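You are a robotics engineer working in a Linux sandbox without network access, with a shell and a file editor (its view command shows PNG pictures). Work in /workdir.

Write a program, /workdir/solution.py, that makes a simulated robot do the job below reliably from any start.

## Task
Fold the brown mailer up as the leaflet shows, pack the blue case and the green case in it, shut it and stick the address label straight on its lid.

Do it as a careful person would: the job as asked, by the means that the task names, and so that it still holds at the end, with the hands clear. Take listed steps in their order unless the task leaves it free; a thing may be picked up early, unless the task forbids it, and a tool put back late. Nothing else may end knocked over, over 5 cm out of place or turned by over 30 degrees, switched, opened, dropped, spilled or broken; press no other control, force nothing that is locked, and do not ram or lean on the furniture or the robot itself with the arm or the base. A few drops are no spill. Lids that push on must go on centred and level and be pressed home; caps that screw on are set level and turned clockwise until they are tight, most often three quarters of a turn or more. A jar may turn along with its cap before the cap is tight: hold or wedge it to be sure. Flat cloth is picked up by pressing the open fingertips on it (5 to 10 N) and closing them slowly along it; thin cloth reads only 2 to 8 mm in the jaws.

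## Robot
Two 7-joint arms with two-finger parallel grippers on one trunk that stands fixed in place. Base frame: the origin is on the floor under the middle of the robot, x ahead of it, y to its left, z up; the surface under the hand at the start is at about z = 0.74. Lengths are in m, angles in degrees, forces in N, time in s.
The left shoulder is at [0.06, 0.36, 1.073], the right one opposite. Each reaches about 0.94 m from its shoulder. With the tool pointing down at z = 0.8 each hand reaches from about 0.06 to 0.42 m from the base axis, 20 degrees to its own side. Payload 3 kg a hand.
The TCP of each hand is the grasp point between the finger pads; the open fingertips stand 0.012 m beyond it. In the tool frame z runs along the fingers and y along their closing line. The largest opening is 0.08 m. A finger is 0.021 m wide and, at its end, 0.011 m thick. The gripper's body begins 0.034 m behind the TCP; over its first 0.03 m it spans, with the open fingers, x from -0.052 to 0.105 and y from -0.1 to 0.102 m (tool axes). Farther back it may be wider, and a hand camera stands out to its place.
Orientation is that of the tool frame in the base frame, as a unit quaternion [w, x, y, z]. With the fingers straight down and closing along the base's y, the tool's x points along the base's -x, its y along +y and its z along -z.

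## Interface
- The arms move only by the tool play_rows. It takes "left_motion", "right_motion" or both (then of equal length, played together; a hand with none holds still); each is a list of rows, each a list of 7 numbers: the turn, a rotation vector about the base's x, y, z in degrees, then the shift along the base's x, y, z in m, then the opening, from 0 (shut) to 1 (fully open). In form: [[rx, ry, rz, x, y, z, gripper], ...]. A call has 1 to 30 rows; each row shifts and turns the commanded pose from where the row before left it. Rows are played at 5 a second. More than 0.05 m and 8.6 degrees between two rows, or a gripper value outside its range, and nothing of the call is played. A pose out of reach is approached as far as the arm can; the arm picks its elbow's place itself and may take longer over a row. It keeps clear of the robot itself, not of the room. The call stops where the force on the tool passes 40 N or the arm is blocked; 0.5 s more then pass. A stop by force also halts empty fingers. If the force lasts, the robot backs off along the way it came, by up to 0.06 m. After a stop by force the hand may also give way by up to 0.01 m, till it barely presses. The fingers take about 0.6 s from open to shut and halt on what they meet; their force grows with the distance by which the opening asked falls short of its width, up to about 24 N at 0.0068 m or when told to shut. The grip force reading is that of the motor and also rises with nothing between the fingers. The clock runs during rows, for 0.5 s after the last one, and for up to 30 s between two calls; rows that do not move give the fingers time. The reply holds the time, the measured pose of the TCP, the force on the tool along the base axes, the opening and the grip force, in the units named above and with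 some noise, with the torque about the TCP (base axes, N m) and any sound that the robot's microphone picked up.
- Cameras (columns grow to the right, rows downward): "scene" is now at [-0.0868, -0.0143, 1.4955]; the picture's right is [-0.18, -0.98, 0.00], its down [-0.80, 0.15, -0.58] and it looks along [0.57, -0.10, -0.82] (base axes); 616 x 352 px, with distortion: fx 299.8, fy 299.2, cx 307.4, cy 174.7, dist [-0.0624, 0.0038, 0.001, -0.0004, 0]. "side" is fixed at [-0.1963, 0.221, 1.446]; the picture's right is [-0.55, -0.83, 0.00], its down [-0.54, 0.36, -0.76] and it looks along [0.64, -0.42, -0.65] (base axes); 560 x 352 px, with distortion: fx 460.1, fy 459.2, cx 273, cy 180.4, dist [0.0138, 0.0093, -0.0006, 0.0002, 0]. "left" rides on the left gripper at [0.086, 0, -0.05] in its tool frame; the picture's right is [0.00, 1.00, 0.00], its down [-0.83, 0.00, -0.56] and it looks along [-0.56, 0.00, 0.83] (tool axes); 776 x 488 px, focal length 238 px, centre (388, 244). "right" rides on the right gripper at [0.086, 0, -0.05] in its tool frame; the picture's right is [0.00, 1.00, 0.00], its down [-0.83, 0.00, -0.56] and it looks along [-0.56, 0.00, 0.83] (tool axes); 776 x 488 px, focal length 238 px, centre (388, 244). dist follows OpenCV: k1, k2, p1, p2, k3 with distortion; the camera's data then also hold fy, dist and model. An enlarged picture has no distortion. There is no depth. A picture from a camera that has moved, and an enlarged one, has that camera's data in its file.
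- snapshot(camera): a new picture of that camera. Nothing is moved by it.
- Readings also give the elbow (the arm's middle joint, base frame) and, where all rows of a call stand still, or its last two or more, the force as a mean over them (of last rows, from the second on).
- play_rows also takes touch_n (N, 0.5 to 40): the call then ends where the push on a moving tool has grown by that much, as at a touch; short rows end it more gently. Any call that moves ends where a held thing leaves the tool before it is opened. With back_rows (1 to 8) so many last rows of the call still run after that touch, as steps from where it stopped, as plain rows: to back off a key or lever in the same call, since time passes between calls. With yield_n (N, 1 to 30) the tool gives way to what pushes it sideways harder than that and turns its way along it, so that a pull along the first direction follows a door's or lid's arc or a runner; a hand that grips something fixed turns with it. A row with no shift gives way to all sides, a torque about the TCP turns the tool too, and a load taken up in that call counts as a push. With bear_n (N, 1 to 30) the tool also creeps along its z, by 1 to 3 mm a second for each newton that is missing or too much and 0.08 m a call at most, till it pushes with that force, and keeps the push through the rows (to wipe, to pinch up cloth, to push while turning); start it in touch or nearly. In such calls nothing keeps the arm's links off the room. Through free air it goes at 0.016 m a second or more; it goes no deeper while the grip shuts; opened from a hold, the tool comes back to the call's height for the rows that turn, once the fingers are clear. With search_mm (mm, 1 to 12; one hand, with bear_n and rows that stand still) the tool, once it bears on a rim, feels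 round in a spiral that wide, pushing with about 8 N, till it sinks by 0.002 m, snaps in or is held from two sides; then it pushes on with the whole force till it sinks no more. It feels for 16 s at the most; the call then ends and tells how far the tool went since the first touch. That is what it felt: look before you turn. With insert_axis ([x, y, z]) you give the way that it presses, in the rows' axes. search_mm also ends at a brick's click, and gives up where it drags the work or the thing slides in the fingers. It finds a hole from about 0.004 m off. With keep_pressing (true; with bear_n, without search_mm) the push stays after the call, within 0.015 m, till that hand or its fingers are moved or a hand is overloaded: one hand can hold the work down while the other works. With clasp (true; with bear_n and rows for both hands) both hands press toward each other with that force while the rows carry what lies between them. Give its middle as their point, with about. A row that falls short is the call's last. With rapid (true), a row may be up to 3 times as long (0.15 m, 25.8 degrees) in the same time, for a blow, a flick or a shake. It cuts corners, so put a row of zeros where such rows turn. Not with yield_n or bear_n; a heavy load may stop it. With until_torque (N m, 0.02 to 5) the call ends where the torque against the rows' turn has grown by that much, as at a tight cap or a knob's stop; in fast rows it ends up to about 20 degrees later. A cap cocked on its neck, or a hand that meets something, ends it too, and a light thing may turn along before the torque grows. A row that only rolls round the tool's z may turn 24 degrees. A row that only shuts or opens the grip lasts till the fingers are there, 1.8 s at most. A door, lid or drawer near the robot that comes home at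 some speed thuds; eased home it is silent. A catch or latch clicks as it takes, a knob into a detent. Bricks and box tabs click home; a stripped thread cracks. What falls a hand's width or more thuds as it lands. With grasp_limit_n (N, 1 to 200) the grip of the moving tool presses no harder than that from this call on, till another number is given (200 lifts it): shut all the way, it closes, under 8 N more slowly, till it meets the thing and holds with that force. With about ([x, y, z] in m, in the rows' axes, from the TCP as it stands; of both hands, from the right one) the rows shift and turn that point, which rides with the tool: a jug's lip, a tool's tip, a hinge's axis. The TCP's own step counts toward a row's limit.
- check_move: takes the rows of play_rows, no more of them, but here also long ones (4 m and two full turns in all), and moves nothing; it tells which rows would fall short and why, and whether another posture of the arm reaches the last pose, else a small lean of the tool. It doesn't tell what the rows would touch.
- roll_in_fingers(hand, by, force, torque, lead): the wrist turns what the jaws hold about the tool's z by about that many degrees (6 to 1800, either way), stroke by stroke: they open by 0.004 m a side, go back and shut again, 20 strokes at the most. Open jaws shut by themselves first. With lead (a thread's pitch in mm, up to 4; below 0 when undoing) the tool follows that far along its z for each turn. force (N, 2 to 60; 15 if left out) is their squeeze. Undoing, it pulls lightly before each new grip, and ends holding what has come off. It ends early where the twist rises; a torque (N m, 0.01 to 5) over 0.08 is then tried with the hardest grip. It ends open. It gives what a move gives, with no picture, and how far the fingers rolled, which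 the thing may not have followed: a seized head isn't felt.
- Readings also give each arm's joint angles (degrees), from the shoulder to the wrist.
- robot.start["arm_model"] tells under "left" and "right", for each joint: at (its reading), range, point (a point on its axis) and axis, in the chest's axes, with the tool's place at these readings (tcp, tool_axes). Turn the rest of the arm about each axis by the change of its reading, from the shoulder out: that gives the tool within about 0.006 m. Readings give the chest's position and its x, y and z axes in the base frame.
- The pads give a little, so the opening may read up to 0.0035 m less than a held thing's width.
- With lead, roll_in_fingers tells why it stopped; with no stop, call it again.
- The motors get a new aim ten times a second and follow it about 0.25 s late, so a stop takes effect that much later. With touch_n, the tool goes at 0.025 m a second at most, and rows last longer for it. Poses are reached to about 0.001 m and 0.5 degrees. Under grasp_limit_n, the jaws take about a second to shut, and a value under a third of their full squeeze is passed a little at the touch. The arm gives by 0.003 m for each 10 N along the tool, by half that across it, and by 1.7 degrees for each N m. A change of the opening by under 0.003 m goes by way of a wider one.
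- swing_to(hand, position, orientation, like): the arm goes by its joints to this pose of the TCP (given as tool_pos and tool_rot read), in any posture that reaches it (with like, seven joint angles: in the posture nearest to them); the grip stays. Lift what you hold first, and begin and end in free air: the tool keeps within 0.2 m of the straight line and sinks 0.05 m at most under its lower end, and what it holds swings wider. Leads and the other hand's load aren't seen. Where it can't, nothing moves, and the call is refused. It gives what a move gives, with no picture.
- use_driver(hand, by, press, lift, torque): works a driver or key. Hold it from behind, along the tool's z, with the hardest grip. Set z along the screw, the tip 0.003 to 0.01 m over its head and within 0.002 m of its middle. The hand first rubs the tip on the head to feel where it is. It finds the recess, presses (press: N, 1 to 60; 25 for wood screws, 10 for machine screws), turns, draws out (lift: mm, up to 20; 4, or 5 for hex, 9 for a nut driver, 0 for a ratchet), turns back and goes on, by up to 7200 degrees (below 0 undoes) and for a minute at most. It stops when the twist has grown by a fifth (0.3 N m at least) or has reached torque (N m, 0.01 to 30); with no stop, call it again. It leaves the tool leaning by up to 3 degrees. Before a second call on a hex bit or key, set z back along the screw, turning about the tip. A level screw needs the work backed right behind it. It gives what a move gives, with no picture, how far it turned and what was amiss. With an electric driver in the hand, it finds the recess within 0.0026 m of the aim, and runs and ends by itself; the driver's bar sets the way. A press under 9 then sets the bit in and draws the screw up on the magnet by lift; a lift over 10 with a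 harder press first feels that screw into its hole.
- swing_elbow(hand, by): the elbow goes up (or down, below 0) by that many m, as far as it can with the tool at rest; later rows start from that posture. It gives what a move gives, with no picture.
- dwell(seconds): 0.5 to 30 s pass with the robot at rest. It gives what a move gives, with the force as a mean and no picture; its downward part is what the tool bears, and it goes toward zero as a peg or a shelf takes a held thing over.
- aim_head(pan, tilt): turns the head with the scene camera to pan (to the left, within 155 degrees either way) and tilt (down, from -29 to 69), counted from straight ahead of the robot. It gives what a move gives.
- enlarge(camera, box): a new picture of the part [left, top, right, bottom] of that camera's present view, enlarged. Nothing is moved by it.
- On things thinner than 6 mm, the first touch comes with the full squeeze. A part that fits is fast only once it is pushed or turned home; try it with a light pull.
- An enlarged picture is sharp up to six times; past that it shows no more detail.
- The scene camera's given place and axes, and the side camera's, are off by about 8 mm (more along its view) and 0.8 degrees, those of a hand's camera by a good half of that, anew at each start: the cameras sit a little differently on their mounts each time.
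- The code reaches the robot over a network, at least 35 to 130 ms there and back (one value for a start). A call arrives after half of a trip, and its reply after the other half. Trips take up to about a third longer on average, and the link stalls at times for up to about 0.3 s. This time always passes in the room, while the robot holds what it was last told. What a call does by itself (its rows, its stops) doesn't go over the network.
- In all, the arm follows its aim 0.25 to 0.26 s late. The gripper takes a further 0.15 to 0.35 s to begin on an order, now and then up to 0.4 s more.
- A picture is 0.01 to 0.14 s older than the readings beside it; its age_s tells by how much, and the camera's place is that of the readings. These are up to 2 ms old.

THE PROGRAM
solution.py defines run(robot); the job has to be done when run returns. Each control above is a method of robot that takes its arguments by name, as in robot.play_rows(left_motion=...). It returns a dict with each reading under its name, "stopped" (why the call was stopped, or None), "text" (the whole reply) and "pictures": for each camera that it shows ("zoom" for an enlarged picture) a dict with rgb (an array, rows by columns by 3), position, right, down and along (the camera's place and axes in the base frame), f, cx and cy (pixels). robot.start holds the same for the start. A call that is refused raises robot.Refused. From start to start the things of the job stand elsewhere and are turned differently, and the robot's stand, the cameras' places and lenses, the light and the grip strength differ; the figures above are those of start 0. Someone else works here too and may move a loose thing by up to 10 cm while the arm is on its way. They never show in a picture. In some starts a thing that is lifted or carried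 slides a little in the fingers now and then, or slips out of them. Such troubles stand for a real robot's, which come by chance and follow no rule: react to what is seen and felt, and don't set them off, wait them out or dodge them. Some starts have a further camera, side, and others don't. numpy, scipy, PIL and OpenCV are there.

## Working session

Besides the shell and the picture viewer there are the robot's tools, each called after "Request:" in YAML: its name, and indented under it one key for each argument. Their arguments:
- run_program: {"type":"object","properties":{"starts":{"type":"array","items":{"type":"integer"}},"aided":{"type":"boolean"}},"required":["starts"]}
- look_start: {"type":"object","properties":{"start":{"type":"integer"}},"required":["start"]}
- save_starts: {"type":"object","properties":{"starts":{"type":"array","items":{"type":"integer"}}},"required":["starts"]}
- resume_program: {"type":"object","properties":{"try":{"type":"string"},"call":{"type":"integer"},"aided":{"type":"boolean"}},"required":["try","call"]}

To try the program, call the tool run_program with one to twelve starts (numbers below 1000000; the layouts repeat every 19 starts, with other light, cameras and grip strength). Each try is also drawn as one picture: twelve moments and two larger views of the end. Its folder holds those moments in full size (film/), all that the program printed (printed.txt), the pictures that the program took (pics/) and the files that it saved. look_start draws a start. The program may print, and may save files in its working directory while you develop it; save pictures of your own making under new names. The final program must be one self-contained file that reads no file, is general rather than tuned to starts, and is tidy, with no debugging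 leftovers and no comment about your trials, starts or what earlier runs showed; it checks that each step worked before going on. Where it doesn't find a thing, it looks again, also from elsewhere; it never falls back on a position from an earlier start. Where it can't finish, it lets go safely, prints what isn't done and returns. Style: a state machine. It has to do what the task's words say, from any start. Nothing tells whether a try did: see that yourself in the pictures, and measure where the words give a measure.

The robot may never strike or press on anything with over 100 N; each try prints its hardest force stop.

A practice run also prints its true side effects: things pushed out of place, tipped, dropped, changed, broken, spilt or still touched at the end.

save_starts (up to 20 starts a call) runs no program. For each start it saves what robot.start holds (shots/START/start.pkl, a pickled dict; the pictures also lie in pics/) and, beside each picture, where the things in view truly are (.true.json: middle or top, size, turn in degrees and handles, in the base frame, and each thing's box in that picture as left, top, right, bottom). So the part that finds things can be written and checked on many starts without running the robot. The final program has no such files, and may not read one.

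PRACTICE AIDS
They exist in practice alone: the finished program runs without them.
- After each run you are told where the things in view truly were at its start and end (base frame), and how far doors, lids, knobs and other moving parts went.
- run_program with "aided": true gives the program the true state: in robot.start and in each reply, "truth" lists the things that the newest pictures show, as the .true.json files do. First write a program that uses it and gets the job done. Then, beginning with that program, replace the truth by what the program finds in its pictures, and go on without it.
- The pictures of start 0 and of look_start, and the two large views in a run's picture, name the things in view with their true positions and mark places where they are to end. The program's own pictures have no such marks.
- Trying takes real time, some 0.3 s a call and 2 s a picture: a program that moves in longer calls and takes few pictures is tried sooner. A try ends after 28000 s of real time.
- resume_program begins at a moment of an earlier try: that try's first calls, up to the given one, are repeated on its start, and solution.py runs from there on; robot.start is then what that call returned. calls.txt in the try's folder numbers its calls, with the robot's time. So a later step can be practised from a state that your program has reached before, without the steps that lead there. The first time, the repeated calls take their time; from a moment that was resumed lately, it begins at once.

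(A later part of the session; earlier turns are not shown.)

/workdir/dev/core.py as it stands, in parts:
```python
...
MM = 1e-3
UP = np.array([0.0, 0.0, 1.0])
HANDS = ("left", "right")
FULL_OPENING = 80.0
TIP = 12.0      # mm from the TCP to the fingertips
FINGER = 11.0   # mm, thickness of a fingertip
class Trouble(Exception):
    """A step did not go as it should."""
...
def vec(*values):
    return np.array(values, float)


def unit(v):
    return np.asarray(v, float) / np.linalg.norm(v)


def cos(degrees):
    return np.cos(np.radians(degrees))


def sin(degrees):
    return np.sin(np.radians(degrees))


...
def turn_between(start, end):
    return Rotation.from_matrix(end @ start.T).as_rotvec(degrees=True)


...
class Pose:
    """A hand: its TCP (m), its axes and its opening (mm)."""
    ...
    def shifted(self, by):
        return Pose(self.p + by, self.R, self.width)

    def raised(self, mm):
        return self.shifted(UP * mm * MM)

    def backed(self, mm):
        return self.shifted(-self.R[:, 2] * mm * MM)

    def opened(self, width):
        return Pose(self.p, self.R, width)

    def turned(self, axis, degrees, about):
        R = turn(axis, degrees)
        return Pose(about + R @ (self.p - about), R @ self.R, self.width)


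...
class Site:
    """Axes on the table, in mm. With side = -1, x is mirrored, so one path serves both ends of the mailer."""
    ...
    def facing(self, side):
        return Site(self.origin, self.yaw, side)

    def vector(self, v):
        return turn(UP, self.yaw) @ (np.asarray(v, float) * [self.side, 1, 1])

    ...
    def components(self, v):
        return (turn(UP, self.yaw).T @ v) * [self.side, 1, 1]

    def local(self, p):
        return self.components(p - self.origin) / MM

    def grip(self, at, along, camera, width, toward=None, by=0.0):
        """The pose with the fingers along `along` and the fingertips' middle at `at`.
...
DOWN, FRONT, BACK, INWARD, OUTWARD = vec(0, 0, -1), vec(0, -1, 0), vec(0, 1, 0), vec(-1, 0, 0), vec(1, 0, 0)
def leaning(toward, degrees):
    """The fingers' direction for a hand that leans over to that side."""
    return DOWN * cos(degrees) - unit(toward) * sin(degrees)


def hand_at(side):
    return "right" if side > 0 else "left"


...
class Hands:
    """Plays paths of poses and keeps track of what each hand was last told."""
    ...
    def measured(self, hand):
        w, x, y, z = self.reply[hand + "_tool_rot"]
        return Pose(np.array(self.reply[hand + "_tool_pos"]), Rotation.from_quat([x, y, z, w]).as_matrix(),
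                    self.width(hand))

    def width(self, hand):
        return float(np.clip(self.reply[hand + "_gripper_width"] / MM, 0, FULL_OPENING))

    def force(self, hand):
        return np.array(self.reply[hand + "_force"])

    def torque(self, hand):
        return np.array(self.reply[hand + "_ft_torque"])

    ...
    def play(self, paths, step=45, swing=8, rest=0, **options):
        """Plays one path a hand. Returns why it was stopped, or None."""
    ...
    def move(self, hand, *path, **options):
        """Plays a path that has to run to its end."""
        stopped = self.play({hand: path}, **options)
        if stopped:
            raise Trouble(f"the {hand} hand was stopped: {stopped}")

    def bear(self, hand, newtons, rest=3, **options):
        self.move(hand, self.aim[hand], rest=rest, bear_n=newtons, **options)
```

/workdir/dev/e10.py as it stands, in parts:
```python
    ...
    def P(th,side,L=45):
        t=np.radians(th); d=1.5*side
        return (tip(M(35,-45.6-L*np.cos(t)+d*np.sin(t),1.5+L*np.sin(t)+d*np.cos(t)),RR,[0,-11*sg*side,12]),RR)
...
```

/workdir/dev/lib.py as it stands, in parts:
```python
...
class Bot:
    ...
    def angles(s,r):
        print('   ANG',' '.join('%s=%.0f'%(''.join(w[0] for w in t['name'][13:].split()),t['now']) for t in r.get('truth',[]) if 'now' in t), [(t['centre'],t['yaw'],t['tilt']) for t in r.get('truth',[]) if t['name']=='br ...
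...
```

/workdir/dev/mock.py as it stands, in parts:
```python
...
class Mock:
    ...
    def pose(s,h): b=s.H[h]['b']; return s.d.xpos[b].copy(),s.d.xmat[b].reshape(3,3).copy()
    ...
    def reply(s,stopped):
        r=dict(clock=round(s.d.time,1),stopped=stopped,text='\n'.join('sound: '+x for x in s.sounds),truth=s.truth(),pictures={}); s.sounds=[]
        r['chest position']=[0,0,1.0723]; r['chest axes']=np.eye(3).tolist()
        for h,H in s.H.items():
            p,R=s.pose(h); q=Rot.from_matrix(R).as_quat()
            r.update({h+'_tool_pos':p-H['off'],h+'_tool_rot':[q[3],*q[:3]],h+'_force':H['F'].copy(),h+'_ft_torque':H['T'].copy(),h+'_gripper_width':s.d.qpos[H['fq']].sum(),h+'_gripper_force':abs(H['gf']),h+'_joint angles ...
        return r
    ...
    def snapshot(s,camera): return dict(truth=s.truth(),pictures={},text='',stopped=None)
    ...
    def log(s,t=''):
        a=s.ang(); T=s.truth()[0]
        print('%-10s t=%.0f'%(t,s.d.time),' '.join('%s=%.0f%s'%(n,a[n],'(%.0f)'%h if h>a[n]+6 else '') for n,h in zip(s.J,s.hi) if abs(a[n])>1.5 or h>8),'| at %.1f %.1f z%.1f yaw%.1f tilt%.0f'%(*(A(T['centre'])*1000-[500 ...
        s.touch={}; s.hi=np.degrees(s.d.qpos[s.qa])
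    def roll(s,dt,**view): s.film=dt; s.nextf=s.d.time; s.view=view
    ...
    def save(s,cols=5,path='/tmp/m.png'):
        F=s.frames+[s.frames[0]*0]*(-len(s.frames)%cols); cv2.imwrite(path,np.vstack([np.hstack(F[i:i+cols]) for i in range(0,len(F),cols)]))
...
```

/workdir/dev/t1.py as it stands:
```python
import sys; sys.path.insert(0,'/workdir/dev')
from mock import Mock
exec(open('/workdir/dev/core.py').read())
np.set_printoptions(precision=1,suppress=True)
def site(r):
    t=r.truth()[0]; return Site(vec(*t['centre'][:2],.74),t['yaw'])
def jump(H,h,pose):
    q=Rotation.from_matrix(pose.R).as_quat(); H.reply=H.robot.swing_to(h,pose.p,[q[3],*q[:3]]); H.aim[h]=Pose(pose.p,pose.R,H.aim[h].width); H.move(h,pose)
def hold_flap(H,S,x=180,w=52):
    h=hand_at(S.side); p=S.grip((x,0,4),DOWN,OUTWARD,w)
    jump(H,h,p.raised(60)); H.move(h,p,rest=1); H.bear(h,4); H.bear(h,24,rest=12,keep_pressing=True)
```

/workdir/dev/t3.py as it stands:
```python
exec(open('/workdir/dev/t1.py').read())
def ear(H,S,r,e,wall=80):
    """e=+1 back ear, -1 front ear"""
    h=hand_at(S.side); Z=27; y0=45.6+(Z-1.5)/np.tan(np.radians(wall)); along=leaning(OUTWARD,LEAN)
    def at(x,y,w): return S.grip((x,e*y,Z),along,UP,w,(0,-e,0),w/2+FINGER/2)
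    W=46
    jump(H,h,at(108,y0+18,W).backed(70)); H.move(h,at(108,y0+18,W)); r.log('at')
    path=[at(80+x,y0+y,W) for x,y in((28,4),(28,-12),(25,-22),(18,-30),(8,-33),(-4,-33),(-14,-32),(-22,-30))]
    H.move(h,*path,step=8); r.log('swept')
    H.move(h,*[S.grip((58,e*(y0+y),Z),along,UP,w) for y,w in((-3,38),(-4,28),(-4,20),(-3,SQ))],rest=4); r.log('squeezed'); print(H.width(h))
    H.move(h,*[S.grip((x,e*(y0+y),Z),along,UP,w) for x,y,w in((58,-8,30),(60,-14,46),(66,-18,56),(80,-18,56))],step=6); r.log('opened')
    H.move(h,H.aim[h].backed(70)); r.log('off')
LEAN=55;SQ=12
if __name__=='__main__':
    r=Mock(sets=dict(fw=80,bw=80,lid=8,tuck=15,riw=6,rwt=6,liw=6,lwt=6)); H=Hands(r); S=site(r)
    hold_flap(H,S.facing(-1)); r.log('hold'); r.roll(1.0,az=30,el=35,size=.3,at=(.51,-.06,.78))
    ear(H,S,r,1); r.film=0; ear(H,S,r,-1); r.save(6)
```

View /tmp/m.png

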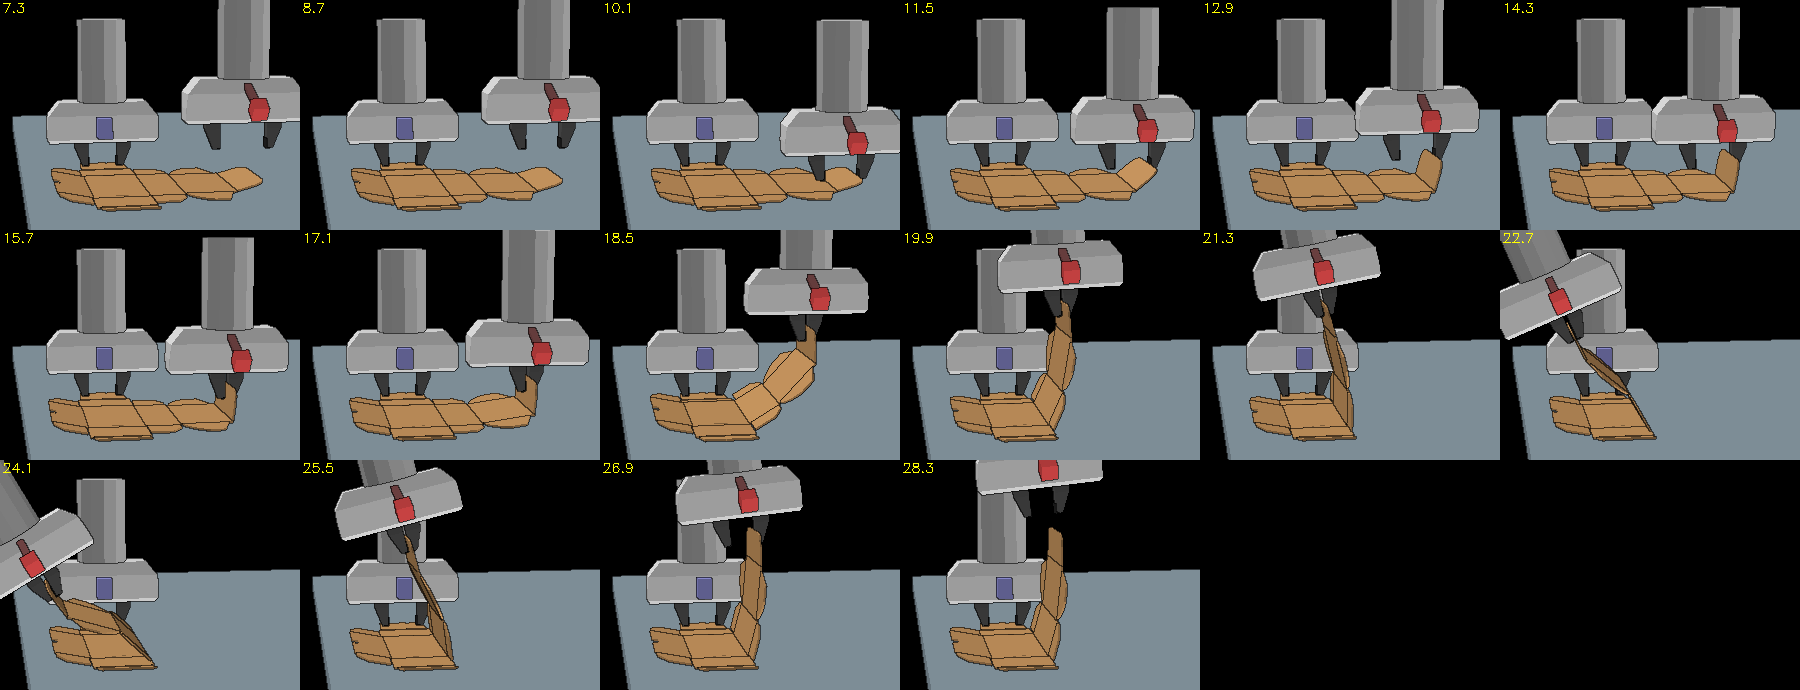

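```bash
cd /workdir
cat > dev/kin.py <<'EOF'


class Arm:
    """Kinematics of one arm, used to choose postures with the elbow up and the joints off their limits."""

    def __init__(self, model, reply):
        chest, axes = np.array(reply["chest position"]), np.array(reply["chest axes"]).T
        self.at = np.radians(model["at"])
        self.low, self.high = np.radians(model["range"]).T
        self.points = chest + np.array(model["point"]) @ axes.T
        self.axes = np.array([unit(axes @ axis) for axis in model["axis"]])
        self.tcp = chest + axes @ model["tcp"]
        self.tool = Rotation.from_matrix(axes @ np.array(model["tool_axes"]).T).as_matrix()

    def chain(self, q):
        """The joints' points and axes, the TCP and the tool's axes at these angles."""
        R, shift, points, axes = np.eye(3), np.zeros(3), [], []
        for point, axis, step in zip(self.points, self.axes, Rotation.from_rotvec(self.axes * (q - self.at)[:, None]).as_matrix()):
            points.append(R @ point + shift)
            axes.append(R @ axis)
            shift = shift + R @ (point - step @ point)
            R = R @ step
        return np.array(points), np.array(axes), R @ self.tcp + shift, R @ self.tool

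    def solve(self, pose, seed):
        """Returns (cost, joint angles) of a comfortable posture near `seed`; the cost is infinite out of reach."""
        weights = np.diag([0.15, 0.1, 0.6, 0, 0.25, 0.1, 0.15])
        easy = np.radians([0, 0, 0, 110, 0, 70, -45])
        margin = np.radians(25)

        def residuals(q):
            points, _, tcp, R = self.chain(q)
            crowded = np.maximum(0, margin - np.minimum(q - self.low, self.high - q))
            return np.r_[(tcp - pose.p) * 300, np.radians(turn_between(pose.R, R)) * 60, weights @ (q - easy), 3 * crowded]

        def slopes(q):
            points, axes, tcp, _ = self.chain(q)
            crowded = 1.0 * (self.high - q < margin) - 1.0 * (q - self.low < margin)
            return np.vstack([np.cross(axes, tcp - points).T * 300, axes.T * 60, weights, 3 * np.diag(crowded)])

        fit = least_squares(residuals, np.clip(seed, self.low + 0.02, self.high - 0.02), slopes,
                            bounds=(self.low + 0.01, self.high - 0.01), max_nfev=60, ftol=1e-4)
        return (fit.cost if np.linalg.norm(fit.fun[:6]) < 0.5 else np.inf), fit.x

    def posture(self, pose):
        seeds = (np.radians([20, 20, 0, 110, 0, 55, roll]) for roll in (-140, -45, 60))
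        return min((self.solve(pose, seed) for seed in seeds), key=lambda found: found[0])
EOF
cat > dev/t5.py <<'EOF'
import ast,time
exec(open('/workdir/dev/core.py').read()); exec(open('/workdir/dev/kin.py').read())
np.set_printoptions(precision=2,suppress=True,linewidth=200)
M=ast.literal_eval(open('/workdir/runs/002_start4/printed.txt').read().split('\n')[1]); rp={'chest position':[0,0,1.0723],'chest axes':np.eye(3)}
arms={h:Arm(M[h],rp) for h in HANDS}
print(arms['left'].chain(np.radians([32.1, 8.8, 11.6, 115.3, -2.1, 56.1, 44.7]))[2]*1000)
for x in(.34,.56):
  for s,y in((1,-.05),(-1,-.05)):
    S=Site(vec(x,y,.74),-90,s); a=arms[hand_at(s)]
    for n,p in dict(hold=S.grip((180,0,3),DOWN,OUTWARD,0),tuck=S.grip((0,218,3),DOWN,OUTWARD,0),tuckup=S.grip((0,218,280),DOWN,OUTWARD,0),over=S.grip((0,-100,85),leaning(FRONT,30),OUTWARD,0),fear=S.grip((66,-50,30),leaning(OUTWARD,62),UP,0),bear=S.grip((108,95,30),leaning(OUTWARD,62),UP,0),wing=S.grip((60,50,110),leaning(OUTWARD,80),UP,0),roll=S.grip((60,0,25),DOWN,FRONT,0)).items():
        t=time.time(); c,q=a.posture(p); P=a.chain(q)[0]; print(x,s,'%-6s %.2f'%(n,c),np.degrees(q).round().astype(int),'elbow',P[3],'wrist',P[4],'%.2f'%(time.time()-t))
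EOF
python dev/t5.py
```

```text
[ 483.35  -38.79 1019.41]
0.34 1 hold   0.23 [ -7  20  15 160 -76   5  -7] elbow [ 0.24 -0.36  1.34] wrist [ 0.33 -0.32  0.96] 0.16
0.34 1 tuck   0.01 [ 30  38   2 117  -3  26 -56] elbow [ 0.28 -0.23  1.27] wrist [ 0.48 -0.1   0.96] 0.10
0.34 1 tuckup 0.00 [ 30   9   2 113   0  58 -58] elbow [ 0.17 -0.29  1.37] wrist [ 0.48 -0.1   1.24] 0.06
0.34 1 over   0.31 [ 59   1   4 161 -83  27  51] elbow [ 0.1  -0.28  1.39] wrist [ 0.19 -0.11  1.05] 0.07
0.34 1 fear   0.35 [  6  22  13 162 111  58  -5] elbow [ 0.25 -0.32  1.34] wrist [ 0.3  -0.27  0.95] 0.09
0.34 1 bear   0.09 [  4  27   4 143  92  60  10] elbow [ 0.28 -0.34  1.31] wrist [ 0.42 -0.31  0.95] 0.19
0.34 1 wing   0.11 [  5  20   4 152  97  78   8] elbow [ 0.24 -0.34  1.34] wrist [ 0.38 -0.31  0.97] 0.11
0.34 1 roll   0.14 [ 69  17 -19 156  35   9  16] elbow [ 0.15 -0.21  1.35] wrist [ 0.26 -0.13  0.98] 0.13
0.34 -1 hold   0.10 [ 12  22  16 155 -53   7 -10] elbow [0.24 0.3  1.34] wrist [0.32 0.22 0.96] 0.12
0.34 -1 tuck   0.01 [ 38  44   2 103  -3  33 -49] elbow [0.28 0.19 1.24] wrist [0.49 0.01 0.96] 0.10
0.34 -1 tuckup 0.01 [ 38  19   2  99  -1  62 -50] elbow [0.2  0.25 1.35] wrist [0.49 0.01 1.24] 0.07
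0.34 -1 over   0.09 [ 69  11   2 146 -69  31  44] elbow [0.11 0.23 1.37] wrist [0.18 0.01 1.05] 0.08
0.34 -1 fear   0.21 [ 27  24  11 154 128  57  -1] elbow [0.23 0.25 1.33] wrist [0.29 0.17 0.95] 0.08
0.34 -1 bear   0.12 [ 18  29   5 139 105  56  12] elbow [0.27 0.28 1.31] wrist [0.42 0.21 0.95] 0.19
0.34 -1 wing   0.13 [ 20  22   5 147 112  74  10] elbow [0.24 0.29 1.33] wrist [0.38 0.21 0.97] 0.27
0.34 -1 roll   0.05 [ 53  21  -2 145   3  14  49] elbow [0.18 0.21 1.34] wrist [0.28 0.08 0.98] 0.17
0.56 1 hold   0.01 [ 12  31   2 131  -3  18 -73] elbow [ 0.29 -0.31  1.3 ] wrist [ 0.48 -0.26  0.96] 0.14
0.56 1 tuck   0.01 [ 23  71   1  52  -1  58 -66] elbow [ 0.36 -0.23  1.1 ] wrist [ 0.7  -0.09  0.96] 0.08
0.56 1 tuckup 0.01 [ 23  54   1  41  -1  85 -66] elbow [ 0.34 -0.24  1.19] wrist [ 0.7  -0.09  1.24] 0.09
0.56 1 over   0.11 [ 35  17   0 138 -91  17  32] elbow [ 0.2  -0.26  1.35] wrist [ 0.39 -0.12  1.04] 0.11
0.56 1 fear   0.10 [  7  33   5 130  91  57  19] elbow [ 0.3  -0.32  1.29] wrist [ 0.48 -0.27  0.95] 0.08
0.56 1 bear   0.08 [ -1  47   7 104  75  60  34] elbow [ 0.35 -0.36  1.23] wrist [ 0.61 -0.32  0.94] 0.08
0.56 1 wing   0.10 [  0  39   6 114  88  76  28] elbow [ 0.32 -0.35  1.27] wrist [ 0.57 -0.31  0.96] 0.12
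0.56 1 roll   0.02 [ 28  32  -1 124   2  25  25] elbow [ 0.27 -0.25  1.3 ] wrist [ 0.48 -0.15  0.98] 0.11
0.56 -1 hold   0.01 [ 22  34   2 125  -3  22 -63] elbow [0.29 0.26 1.29] wrist [0.48 0.17 0.96] 0.10
0.56 -1 tuck   inf [ 30  84   0  27   0  65 -60] elbow [0.34 0.2  1.02] wrist [0.68 0.01 0.96] 0.06
0.56 -1 tuckup inf [ 31  63  -3  27   3  85 -61] elbow [0.34 0.2  1.14] wrist [0.67 0.01 1.23] 0.08
0.56 -1 over   0.08 [ 48  24  -2 128 -72  21  23] elbow [0.2  0.21 1.33] wrist [0.38 0.03 1.03] 0.12
0.56 -1 fear   0.12 [ 18  36   6 124 101  52  21] elbow [0.3  0.27 1.28] wrist [0.48 0.17 0.95] 0.22
0.56 -1 bear   0.09 [  8  49   8 100  82  54  36] elbow [0.35 0.31 1.22] wrist [0.6  0.22 0.94] 0.14
0.56 -1 wing   0.11 [  9  41   8 110  96  69  29] elbow [0.32 0.31 1.26] wrist [0.57 0.21 0.96] 0.17
0.56 -1 roll   0.03 [ 36  37  -1 112   2  30  34] elbow [0.27 0.21 1.27] wrist [0.49 0.06 0.98] 0.13
```

```bash
cd /workdir; cat > dev/fold.py <<'EOF'


# ---------------------------------------------------------------- the blank (mm; x along the base, y toward the lid)

CARD = 3.0
HINGE_Z = CARD / 2
WALL_Y = 45.6        # front and back creases
WALL = 58.0          # height of the walls
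EAR_X = 80.0
SIDE_X = 83.2        # creases of the outer side walls
FLAP_X = 204.5       # ends of the side flaps
INNER_X = 76.5       # the inner walls, once rolled in
LID = 87.6
WING_X = 72.0
TUCK_Y = WALL_Y + WALL + LID
TUCK = 50.8
CRUISE = 250.0       # height of the fingertips on the way


class Folder:
    """The folding moves. A site's side tells at which end of the mailer, and with which hand, a move is made."""

    def __init__(self, hands):
        self.hands = hands

    def travel(self, site, pose, height=CRUISE):
        """Up, over and down to a pose."""
        hand = hand_at(site.side)
        start = self.hands.aim[hand]
        level = site.origin[2] + (height + TIP) * MM
        up = start.shifted(UP * max(0.0, level - start.p[2]))
        over = pose.shifted(UP * max(0.0, level - pose.p[2]))
        path = [up, over, pose]
        if np.linalg.norm(turn_between(up.R, over.R)) > 100:
            path.insert(1, Pose((up.p + over.p) / 2, np.diag([-1.0, 1, -1]), pose.width))
        self.hands.move(hand, *path)
        note('travel', hand)

    def lift_edge(self, site, edge, inward, camera):
        """Gives a flat flap a first bend: one fingertip holds the card down, the other pad picks its edge up."""
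        hands, hand = self.hands, hand_at(site.side)
        axis = site.vector(np.cross(UP, inward)) * site.side
        start = site.grip(vec(*edge, 4) - 4 * inward, leaning(inward, -1.4), camera, FULL_OPENING, -inward, FULL_OPENING / 2)
        self.travel(site, start.raised(25), 110)
        hands.move(hand, start, grasp_limit_n=8)
        hands.bear(hand, 4, rest=5); note('land', hand)
        hands.move(hand, hands.aim[hand].opened(74), rest=2, bear_n=4); note('74', hand)
        hands.bear(hand, 12); note('bear', hand)
        hands.move(hand, hands.aim[hand].opened(0), rest=2, bear_n=12); note('shut', hand)
        for angles in ((1, 2, 3, 4.5, 6), (2, 4, 6, 8, 10), (2, 4, 6, 8, 10, 12, 14)):
            pose = hands.aim[hand]
            across = pose.R[:, 1] * np.sign(pose.R[:, 1] @ site.vector(inward))
            pivot = pose.p + (across * (hands.width(hand) / 2 + 9) + pose.R[:, 2] * 11) * MM
            hands.move(hand, *[pose.turned(axis, angle, pivot) for angle in angles], bear_n=12); note('rot', hand)
        pose = hands.aim[hand].opened(hands.width(hand) + 1).raised(2)
        hands.move(hand, pose, grasp_limit_n=200)
        away = -site.vector(inward) * MM
        hands.move(hand, pose.raised(10).shifted(4 * away), pose.raised(30).shifted(12 * away), step=6)

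    def hold_flap(self, site):
        hand = hand_at(site.side)
        pose = site.grip((180, 0, 5), DOWN, OUTWARD, 52)
        self.travel(site, pose.raised(25), 110)
        self.hands.move(hand, pose)
        self.hands.bear(hand, 4, rest=5)
        self.hands.bear(hand, 24, rest=6, keep_pressing=True); note('hold', hand)

    def let_go(self, site):
        hand = hand_at(site.side)
        self.hands.move(hand, self.hands.aim[hand].raised(60))

    def fold_back_wall(self, site):
        """Stands the tuck up, pinches it and draws lid and wall far over the base, so that the wall springs back upright."""
        hands, hand = self.hands, hand_at(site.side)

        def behind(y, z):
            return site.grip((0, y, z), DOWN, OUTWARD, 60, BACK, 30)

        def drawn(angle, radius=WALL + LID + 2.5, width=0):
            lean = np.interp(angle, [70, 155], [0, 30])
            return site.grip((0, WALL_Y + radius * cos(angle) - 24.5 * sin(lean), HINGE_Z + radius * sin(angle) + 24.5 * cos(lean)),
                             leaning(FRONT, lean), OUTWARD, width)

        self.travel(site, behind(TUCK_Y + TUCK + 7, 30), 110)
        hands.move(hand, behind(TUCK_Y + TUCK + 7, 4), rest=1)
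        hands.move(hand, *[behind(TUCK_Y + TUCK * cos(a) + HINGE_Z - push, HINGE_Z + TUCK * sin(a) - 10)
                           for a, push in ((15, 1), (22, 2), (30, 3), (40, 3), (55, 3), (70, 3), (85, 3))], step=6); note('edge', hand)
        hands.move(hand, behind(TUCK_Y + 4, 26), step=10)
        hands.move(hand, *[site.grip((0, TUCK_Y + 3 - width / 2, 26), DOWN, OUTWARD, width) for width in (50, 40, 30, 20, 10, 3)],
                   site.grip((0, TUCK_Y, 26), DOWN, OUTWARD, 0), rest=2); note('pinch', hand, True)
        hands.move(hand, *[drawn(a) for a in range(10, 91, 10)], step=20); note('90', hand, True)
        hands.move(hand, *[drawn(a) for a in (100, 110, 120, 130, 140, 150, 157)], step=20, rest=2); note('over', hand, True)
        hands.move(hand, *[drawn(a, WALL + LID) for a in (140, 120, 100, 86)], step=30)
        hands.move(hand, hands.aim[hand].opened(40), rest=1)
        hands.move(hand, hands.aim[hand].raised(45))

    def fold_front_wall(self, site):
        hands, hand = self.hands, hand_at(site.side)

        def pushing(y, z):
            return site.grip((28, y - 9, z), DOWN, FRONT, 0)

        def at_edge(a):
            return pushing(-WALL_Y - (WALL - 2) * cos(a) - HINGE_Z * sin(a), HINGE_Z + WALL * sin(a) - 10)

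        def on_face(a):
            return pushing(-WALL_Y - 47 * cos(a) - HINGE_Z * sin(a), HINGE_Z + 47 * sin(a) - HINGE_Z * cos(a))

        self.travel(site, pushing(-WALL_Y - WALL - 7, 30))
        hands.move(hand, pushing(-WALL_Y - WALL - 7, 3), rest=1)
        hands.move(hand, *[at_edge(a) for a in (12, 16, 20, 25, 30, 40, 50, 60, 75, 90)], step=8); note('90', hand)
        hands.move(hand, *[on_face(a) for a in (100, 115, 130, 140, 147)], step=8, rest=2); note('over', hand, True)
        hands.move(hand, *[on_face(a) for a in (125, 100, 70)], pushing(-85, 70), step=20)

    def fold_ear(self, site, end):
        """Sweeps an ear round with one finger, then squeezes it against its wall. `end` is 1 at the back, -1 at the front."""
        hands, hand = self.hands, hand_at(site.side)
        along, wall = leaning(OUTWARD, 62), WALL_Y + 6

        def finger(x, y):
            return site.grip((EAR_X + x, end * (wall + y), 32), along, UP, 46, (0, -end, 0), (46 + FINGER) / 2)

        def jaws(x, y, width):
            return site.grip((EAR_X + x, end * (wall + y), 32), along, UP, width)

        start = finger(28, 22)
        if np.linalg.norm(turn_between(hands.aim[hand].R, start.R)) > 5:
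            self.travel(site, start.backed(45), 130)
        hands.move(hand, start.backed(45), start)
        hands.move(hand, *[finger(x, y) for x, y in ((28, 4), (28, -12), (25, -22), (18, -30), (8, -33), (-4, -33), (-15, -32))], step=8); note('swept', hand, True)
        hands.move(hand, *[jaws(-15, y, width) for y, width in ((-4, 38), (-4, 28), (-4, 18), (-3, 9))], rest=4); note('squeezed', hand, True)
        hands.move(hand, *[jaws(x, y, width) for x, y, width in ((-15, -6, 26), (-13, -10, 42), (-6, -12, 52), (10, -12, 52))], step=6)
        hands.move(hand, hands.aim[hand].backed(65))

    def roll_side(self, site):
        """Raises a side flap, rolls its inner wall over the ears and squeezes the two walls together."""
        hands, hand = self.hands, hand_at(site.side)

        def finger(x, z, width=0, lean=0):
            return site.grip((x, -6, z), leaning(OUTWARD, lean), FRONT, width, INWARD, width / 2 + FINGER)

        def jaws(x, z, width):
            return site.grip((x, -6, z), DOWN, FRONT, width)

        self.travel(site, finger(FLAP_X + 10, 30), 130)
        hands.move(hand, finger(FLAP_X + 10, 2), rest=1)
        arc = [(SIDE_X + r * cos(a), HINGE_Z + r * sin(a) - low) for a, r, low in
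               ((5, 121, 9), (9, 120, 9), (15, 119, 9), (25, 118, 10), (40, 117, 11), (55, 116, 12), (70, 115, 13), (85, 114, 14))]
        hands.move(hand, *[finger(x, z) for x, z in arc], step=10); note('up', hand, True)
        x, z = arc[-1]
        hands.move(hand, *[finger(x - 1.5 * i, z, 6.5 * i, 2 * i) for i in range(1, 9)])
        hands.move(hand, *[finger(INNER_X + 44 * cos(a) + 2 * sin(a), WALL + HINGE_Z + 44 * sin(a) - 2 * cos(a), 52, 16)
                           for a in (105, 120, 135, 150, 165, 180)], step=10); note('flat', hand, True)
        hands.move(hand, *[finger(x, z, 52, lean) for x, z, lean in ((31, 50, 10), (28, 40, 5), (25, 30, 0), (24, 20, 0))], step=5); note('down', hand, True)
        hands.move(hand, *[jaws(x, 19, width) for x, width in ((65, 45), (68, 38), (72, 31), (75, 24), (78, 17), (80, 10), (80, 0))], rest=3); note('shut', hand, True)
        hands.move(hand, jaws(80, 19, 30), rest=1); note('opened', hand, True)
        hands.move(hand, jaws(80, 80, 30))
EOF
cat > dev/dbg.py <<'EOF'


np.set_printoptions(precision=1,suppress=True,linewidth=220)
class D: pass
def short(n): return {'lid':'lid','tuck flap':'tuck'}.get(n[13:],''.join(w[0] for w in n[13:].split()))
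def truth(cam=None):
    R=D.H.robot
    if hasattr(R,'latch'): T=R.truth()
    else:
        T=D.H.reply.get('truth') or []
        if cam: T=R.snapshot(camera=cam).get('truth') or []
    for t in T: D.T[t['name']+(str(round(t['centre'][1],1)) if t['name']=='case' else '')]=t
    return T
def locate(cam='scene'):
    T={t['name']:t for t in truth(cam)}; t=T.get('brown mailer') or D.T['brown mailer']; c=vec(*t['centre']); yaw=t['yaw']
    for k in('outer wall','inner wall'):
        if 'brown mailer left '+k in T and 'brown mailer right '+k in T and 'pivot' in T['brown mailer left '+k] and not t.get('exact'):
            d=vec(*T['brown mailer right '+k]['pivot'])-T['brown mailer left '+k]['pivot']; yaw=(yaw+np.degrees(np.arctan2(d[1],d[0])))/2
    D.S=Site(vec(c[0],c[1],.74),yaw); return D.S
def note(what,hand=None,look=False):
    H=D.H; S=D.S; s='%-8s t=%.0f'%(what,H.reply['clock'])
    if hand:
        m=H.measured(hand); s+=' %s p%s e%s F%s T%s w%.1f'%(hand[0],S.local(m.p),S.components(m.p-H.aim[hand].p)*1000,S.components(H.force(hand)),S.components(H.torque(hand))*100,H.width(hand))
        if what=='travel': s+=' q%s elbow%s'%(np.round(H.reply[hand+'_joint angles']).astype(int),np.round(np.array(H.reply.get(hand+'_elbow',0))*100))
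    snd=[l for l in H.heard[getattr(D,'n',0):].split('\n') if 'sound' in l or 'click' in l or 'left the' in l]; D.n=len(H.heard)
    if hasattr(H.robot,'latch'):
        if look: H.robot.log(what)
        return
    print(s,snd or '')
    if look:
        if look!='now' and D.pics: zoom()
        T=truth(hand if D.cam and hand else None)
        if look!='now' and D.pics: T=T+D.Z
        print('      ',' '.join('%s=%.0f'%kv for kv in {short(t['name']):t['now'] for t in T if 'now' in t and abs(t['now'])>1}.items()),[(t['centre'],t['yaw'],t['tilt']) for t in T if t['name']=='brown mailer'][-1:])
def zoom(P=None,size=.2,cam='scene'):
    R=D.H.robot; c=D.cams.get(cam) or D.cams.setdefault(cam,R.snapshot(camera=cam)['pictures'][cam])
    d=(D.S.point((0,20,40)) if P is None else P)-c['position']; z=d@c['along']; u=c['f']*(d@c['right'])/z+c['cx']; v=c['f']*(d@c['down'])/z+c['cy']
    Hh,W=c['rgb'].shape[:2]; w=c['f']*size/z; h=w*Hh/W
    D.Z=R.enlarge(camera=cam,box=[int(max(0,u-w)),int(max(0,v-h)),int(min(W,u+w)),int(min(Hh,v+h))]).get('truth') or []
def run(robot):
    D.T={}; D.cams={}; D.Z=[]; D.pics=True; D.cam=False; D.H=Hands(robot); D.F=Folder(D.H); locate('scene')
    try: main(D.H,D.F,D.S)
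    except (Trouble,robot.Refused) as e:
        print('TROUBLE',e,[l[:200] for l in D.H.reply['text'].split('\n') if not l.startswith(('clock','left_','right_','chest','head'))]); note('trouble','left'); note('trouble','right',True)
EOF
cat > dev/e11.py <<'EOF'
def main(H,F,S):
    H.play({'left':[Pose(vec(.45,.3,1.0),H.aim['left'].R,80)]})
    F.lift_edge(S,(28,-103.5),BACK,OUTWARD); note('fw','right',True); S=locate(None)
    F.lift_edge(S,(0,242),FRONT,OUTWARD); note('tuck','right',True); S=locate(None)
    F.lift_edge(S,(204.5,-24),INWARD,FRONT); note('rflap','right',True); S=locate(None)
    F.travel(S,S.grip((200,0,200),DOWN,FRONT,60),110)
    F.lift_edge(S.facing(-1),(204.5,-24),INWARD,FRONT); note('lflap','left',True); S=locate(None)
    F.hold_flap(S.facing(-1)); S=locate()
    F.fold_back_wall(S); note('BACK','right',True); S=locate()
    F.fold_front_wall(S); note('FRONT','right',True); S=locate()
    F.fold_ear(S,-1); note('EAR','right',True)
    F.fold_ear(S,1); note('EAR','right',True)
EOF
cat > dev/mk.sh <<'EOF'
#!/bin/bash
cd /workdir/dev; cat core.py kin.py fold.py dbg.py "$@" > ../solution.py
EOF
cat > dev/m.py <<'EOF'
import sys,runpy; sys.path.insert(0,'/workdir/dev')
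from mock import Mock
kw=eval('dict(%s)'%(sys.argv[1] if len(sys.argv)>1 else '')); film=kw.pop('film',None)
r=Mock(**kw)
if film: t0=film.pop('t0',0); r.roll(film.pop('dt'),**film); r.nextf=t0
runpy.run_path('/workdir/solution.py')['run'](r); r.log('end'); print('maxF',r.maxF)
if r.frames: r.save(6)
EOF
dev/mk.sh e11.py; time python dev/m.py
```

```text
fw         t=19 fw=3(12) | at -3.2 0.1 z0.0 yaw-0.2 tilt0  | Rfin-base:5 Rpad-fw:8 Rfin-table:5 Rfin-fw:8
tuck       t=36 fw=3 tuck=5(17) | at -0.2 0.0 z0.0 yaw-0.2 tilt0  | Rfin-lid:6 Rpad-tuck:5 Rfin-table:4 Rfin-tuck:6
rflap      t=55 fw=3 tuck=5 riw=4(14) | at -2.7 -4.3 z0.0 yaw0.8 tilt0  | Rfin-row:4 Rpad-riw:8 Rfin-table:4 Rfin-rwt:3 Rfin-riw:12
lflap      t=73 fw=3 tuck=5 riw=4 liw=4(14) | at -5.3 0.5 z0.1 yaw-0.1 tilt0  | Lfin-low:4 Lpad-liw:7 Lfin-table:5 Lfin-lwt:4 Lfin-liw:11
pinch      t=93 fw=3 tuck=35(71) riw=4 lwt=-2 liw=2 | at -14.3 2.3 z0.1 yaw-2.2 tilt0  | Lfin-liw:4 Rpad-tuck:10 Rfin-tuck:21
90         t=97 fw=3 tuck=35 riw=4 lwt=-2 liw=2 | at -14.1 2.1 z0.1 yaw-2.3 tilt0  | Lfin-liw:3
over       t=100 fw=3 tuck=35 riw=4 lwt=-2 liw=2 | at -14.0 2.1 z0.2 yaw-2.3 tilt0  | Lfin-liw:3
BACK       t=105 fw=3 tuck=35 riw=4 lwt=-2 liw=2 | at -14.0 2.1 z0.2 yaw-2.3 tilt0  | Lfin-liw:3
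over       t=116 fw=14(36) tuck=35 riw=4 lwt=-2 liw=2 | at -2.9 2.0 z0.1 yaw0.9 tilt0  | Lfin-liw:4 Rfin-fw:5
FRONT      t=118 fw=14 tuck=35 riw=4 lwt=-2 liw=2 | at -3.0 2.0 z0.1 yaw0.9 tilt0  | Lfin-liw:3
swept      t=127 fw=14 tuck=35 riw=4 lwt=-2 liw=2 | at -3.0 2.0 z0.1 yaw1.0 tilt0  | Lfin-liw:3
squeezed   t=130 fw=14 tuck=35 riw=4 lwt=-2 liw=2 | at -3.0 2.0 z0.1 yaw1.0 tilt0  | Lfin-liw:3
EAR        t=133 fw=14 tuck=35 riw=4 lwt=-2 liw=2 | at -3.0 2.0 z0.1 yaw1.0 tilt0  | Lfin-liw:3
swept      t=138 fw=14 tuck=35 riw=4 lwt=-2 liw=2 | at -3.0 2.0 z0.1 yaw1.0 tilt0  | Lfin-liw:3
squeezed   t=141 fw=14 tuck=35 riw=4 lwt=-2 liw=2 | at -3.0 2.0 z0.1 yaw1.0 tilt0  | Lfin-liw:3
EAR        t=144 fw=14 tuck=35 riw=4 lwt=-2 liw=2 | at -3.0 2.0 z0.1 yaw1.0 tilt0  | Lfin-liw:3
end        t=144 fw=14 tuck=35 riw=4 lwt=-2 liw=2 | at -3.0 2.0 z0.1 yaw1.0 tilt0  | 
maxF 36.90949275884248
real	1m15.742s
user	1m14.268s
sys	0m0.314s
```

```bash
cd /workdir; cat > dev/e11.py <<'EOF'
def now(*names): return sum(D.T.get('brown mailer '+n,{}).get('now',0) for n in names)
def lift(F,side,edge,inward,cam,*names):
    for k in range(2):
        S=locate('scene').facing(side)
        try: F.lift_edge(S,edge,inward,cam)
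        except Trouble as e: print(e); note('stop',hand_at(side)); F.let_go(S)
        truth(hand_at(side)); print('SET',names,now(*names))
        if now(*names)>7: return
    raise Trouble('lift')
def main(H,F,S):
    H.play({'left':[Pose(vec(.45,.3,1.0),H.aim['left'].R,80)]})
    lift(F,1,(28,-103.5),BACK,OUTWARD,'front wall')
    lift(F,1,(0,242),FRONT,OUTWARD,'tuck flap')
    lift(F,1,(204.5,-24),INWARD,FRONT,'right inner wall','right wall top')
    F.travel(S,S.grip((200,0,200),DOWN,FRONT,60),110)
    lift(F,-1,(204.5,-24),INWARD,FRONT,'left inner wall','left wall top')
    S=locate(); F.hold_flap(S.facing(-1)); S=locate()
    F.fold_back_wall(S); note('BACK','right',True); S=locate()
    F.fold_front_wall(S); note('FRONT','right',True); S=locate()
    F.fold_ear(S,-1); note('EAR','right',True)
    F.fold_ear(S,1); note('EAR','right',True)
EOF
dev/mk.sh e11.py
```

```text
(no output)
```

Request:
run_program:
  starts: [8]
  aided: true

```text
start 8: the program crashed; ended at 0 s after 1 calls; force stops 0; side effects: none; picture: runs/025_start8/film.png
truly, at the start (base frame, m): brown mailer middle [0.528, -0.121, 0.741], turned -104.0 degrees; case middle [0.734, 0.2, 0.748], turned 80.0 degrees; brown mailer inside top [0.532, -0.122, 0.743], turned -104.0 degrees; case middle [0.669, 0.064, 0.748], turned -111.0 degrees; address label middle [0.65, -0.473, 0.815], turned -63.0 degrees; brown mailer left inner wall middle [0.571, 0.051, 0.741], turned to -0.0 degrees (shut 90.0, open 0.0); guide pin middle [0.54, 0.315, 0.792], turned -90.0 degrees; brown mailer left wall top middle [0.563, 0.02, 0.741], turned to -0.0 degrees (shut 90.0, open 0.0); small black plate middle [0.655, 0.325, 0.76], turned -90.0 degrees; guide pin middle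 [0.49, 0.315, 0.792], turned -90.0 degrees; brown mailer left outer wall middle [0.555, -0.011, 0.741], turned to -0.0 degrees (shut 90.0, open 0.0); brown mailer left back ear middle [0.623, -0.042, 0.741], turned to 0.0 degrees (shut 90.0, open 0.0); pin block middle [0.515, 0.315, 0.752], turned -90.0 degrees; brown mailer right inner wall middle [0.486, -0.292, 0.741], turned to -0.0 degrees (shut 90.0, open 0.0); brown mailer right wall top middle [0.494, -0.261, 0.741], turned to -0.0 degrees (shut 90.0, open 0.0); brown mailer right back ear middle [0.575, -0.235, 0.741], turned to 0.0 degrees (shut 90.0, open 0.0)
truly, at the end (base frame, m): brown mailer middle [0.528, -0.121, 0.741], turned -104.0 degrees; case middle [0.734, 0.2, 0.748], turned 80.0 degrees; brown mailer inside top [0.532, -0.122, 0.743], turned -104.0 degrees; case middle [0.669, 0.064, 0.748], turned -111.0 degrees; address label middle [0.65, -0.473, 0.815], turned -63.0 degrees; brown mailer left inner wall middle [0.571, 0.051, 0.741], turned to -0.0 degrees (shut 90.0, open 0.0); guide pin middle [0.54, 0.315, 0.792], turned -90.0 degrees; brown mailer left wall top middle [0.563, 0.02, 0.741], turned to -0.0 degrees (shut 90.0, open 0.0); small black plate middle [0.655, 0.325, 0.76], turned -90.0 degrees; guide pin middle [0.49, 0.315, 0.792], turned -90.0 degrees; brown mailer left outer wall middle [0.555, -0.011, 0.741], turned to -0.0 degrees (shut 90.0, open 0.0); brown mailer left back ear middle [0.623, -0.042, 0.741], turned to 0.0 degrees (shut 90.0, open 0.0); pin block middle [0.515, 0.315, 0.752], turned -90.0 degrees; brown mailer right inner wall middle [0.486, -0.292, 0.741], turned to -0.0 degrees (shut 90.0, open 0.0); brown mailer right wall top middle [0.494,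 -0.261, 0.741], turned to -0.0 degrees (shut 90.0, open 0.0); brown mailer right back ear middle [0.575, -0.235, 0.741], turned to 0.0 degrees (shut 90.0, open 0.0)
truly, parts that move: brown mailer left inner wall turns from 90 (shut) to 0 (open) degrees: -0 at the start, -0 to -0 on the way, -0 at the end; brown mailer left wall top turns from 90 (shut) to 0 (open) degrees: -0 at the start, -0 to -0 on the way, -0 at the end; brown mailer left outer wall turns from 90 (shut) to 0 (open) degrees: -0 at the start, -0 to -0 on the way, -0 at the end; brown mailer left back ear turns from 90 (shut) to 0 (open) degrees: 0 at the start, 0 to 0 on the way, 0 at the end; brown mailer right inner wall turns from 90 (shut) to 0 (open) degrees: -0 at the start, -0 to -0 on the way, -0 at the end; brown mailer right wall top turns from 90 (shut) to 0 (open) degrees: -0 at the start, -0 to -0 on the way, -0 at the end; brown mailer right back ear turns from 90 (shut) to 0 (open) degrees: 0 at the start, 0 to 0 on the way, 0 at the end
Traceback (most recent call last):
  File "solution.py", line 436, in run
    D.T={}; D.cams={}; D.Z=[]; D.pics=True; D.cam=False; D.H=Hands(robot); D.F=Folder(D.H); locate('scene')
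                                                                                            ~~~~~~^^^^^^^^^
  File "solution.py", line 410, in locate
    T={t['name']:t for t in truth(cam)}; t=T.get('brown mailer') or D.T['brown mailer']; c=vec(*t['centre']); yaw=t['yaw']
                            ~~~~~^^^^^
  File "solution.py", line 403, in truth
    if hasattr(R,'latch'): T=R.truth()
                             ~~~~~~~^^
Refused: no such method
```

```bash
cd /workdir; sed -i "s/hasattr(R,'latch')/type(R).__name__=='Mock'/; s/hasattr(H.robot,'latch')/type(H.robot).__name__=='Mock'/" dev/dbg.py
cat > dev/stub.py <<'EOF'
import pickle,json,runpy,sys,numpy as np,io,contextlib,ast
from scipy.spatial.transform import Rotation as Rot
class R:
    class Refused(Exception): pass
    def __init__(s,n=8):
        s.start=pickle.load(open(f'/workdir/shots/{n}/start.pkl','rb')); T=s.start['truth']=json.load(open(f'/workdir/shots/{n}/pics/000_scene.true.json'))['things']
        s.start['arm_model']=ast.literal_eval(open('/workdir/runs/002_start4/printed.txt').read().split('\n')[1])
        T+=[dict(name='brown mailer '+k,now=20.) for k in('front wall','tuck flap','left inner wall','right inner wall')]
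        s.s=dict(s.start); s.s['text']=''; s.s['stopped']=None; s.n=0
    def play_rows(s,**k):
        s.n+=1; s.s=dict(s.s)
        for h in('left','right'):
            rows=k.get(h+'_motion',[]); assert len(rows)<=30
            for r in rows:
                assert np.linalg.norm(r[:3])<=8.6 and np.linalg.norm(r[3:6])<=0.05 and 0<=r[6]<=1,r
                s.s[h+'_tool_pos']=np.array(s.s[h+'_tool_pos'])+r[3:6]; q=s.s[h+'_tool_rot']
                q=(Rot.from_rotvec(r[:3],degrees=True)*Rot.from_quat([*q[1:],q[0]])).as_quat(); s.s[h+'_tool_rot']=[q[3],*q[:3]]; s.s[h+'_gripper_width']=r[6]*.08
        return s.s
    def enlarge(s,**k): return dict(s.s,pictures={'zoom':s.start['pictures']['scene']})
    def __getattr__(s,n): return lambda **k:s.s
r=R(); o=io.StringIO()
with contextlib.redirect_stdout(o): runpy.run_path('/workdir/solution.py')['run'](r)
print('stub ok',r.n,[l[:100] for l in o.getvalue().split('\n') if 'TROUBLE' in l])
EOF
echo 'python /workdir/dev/stub.py' >> dev/mk.sh; dev/mk.sh e11.py
```

```text
stub ok 76 []
```

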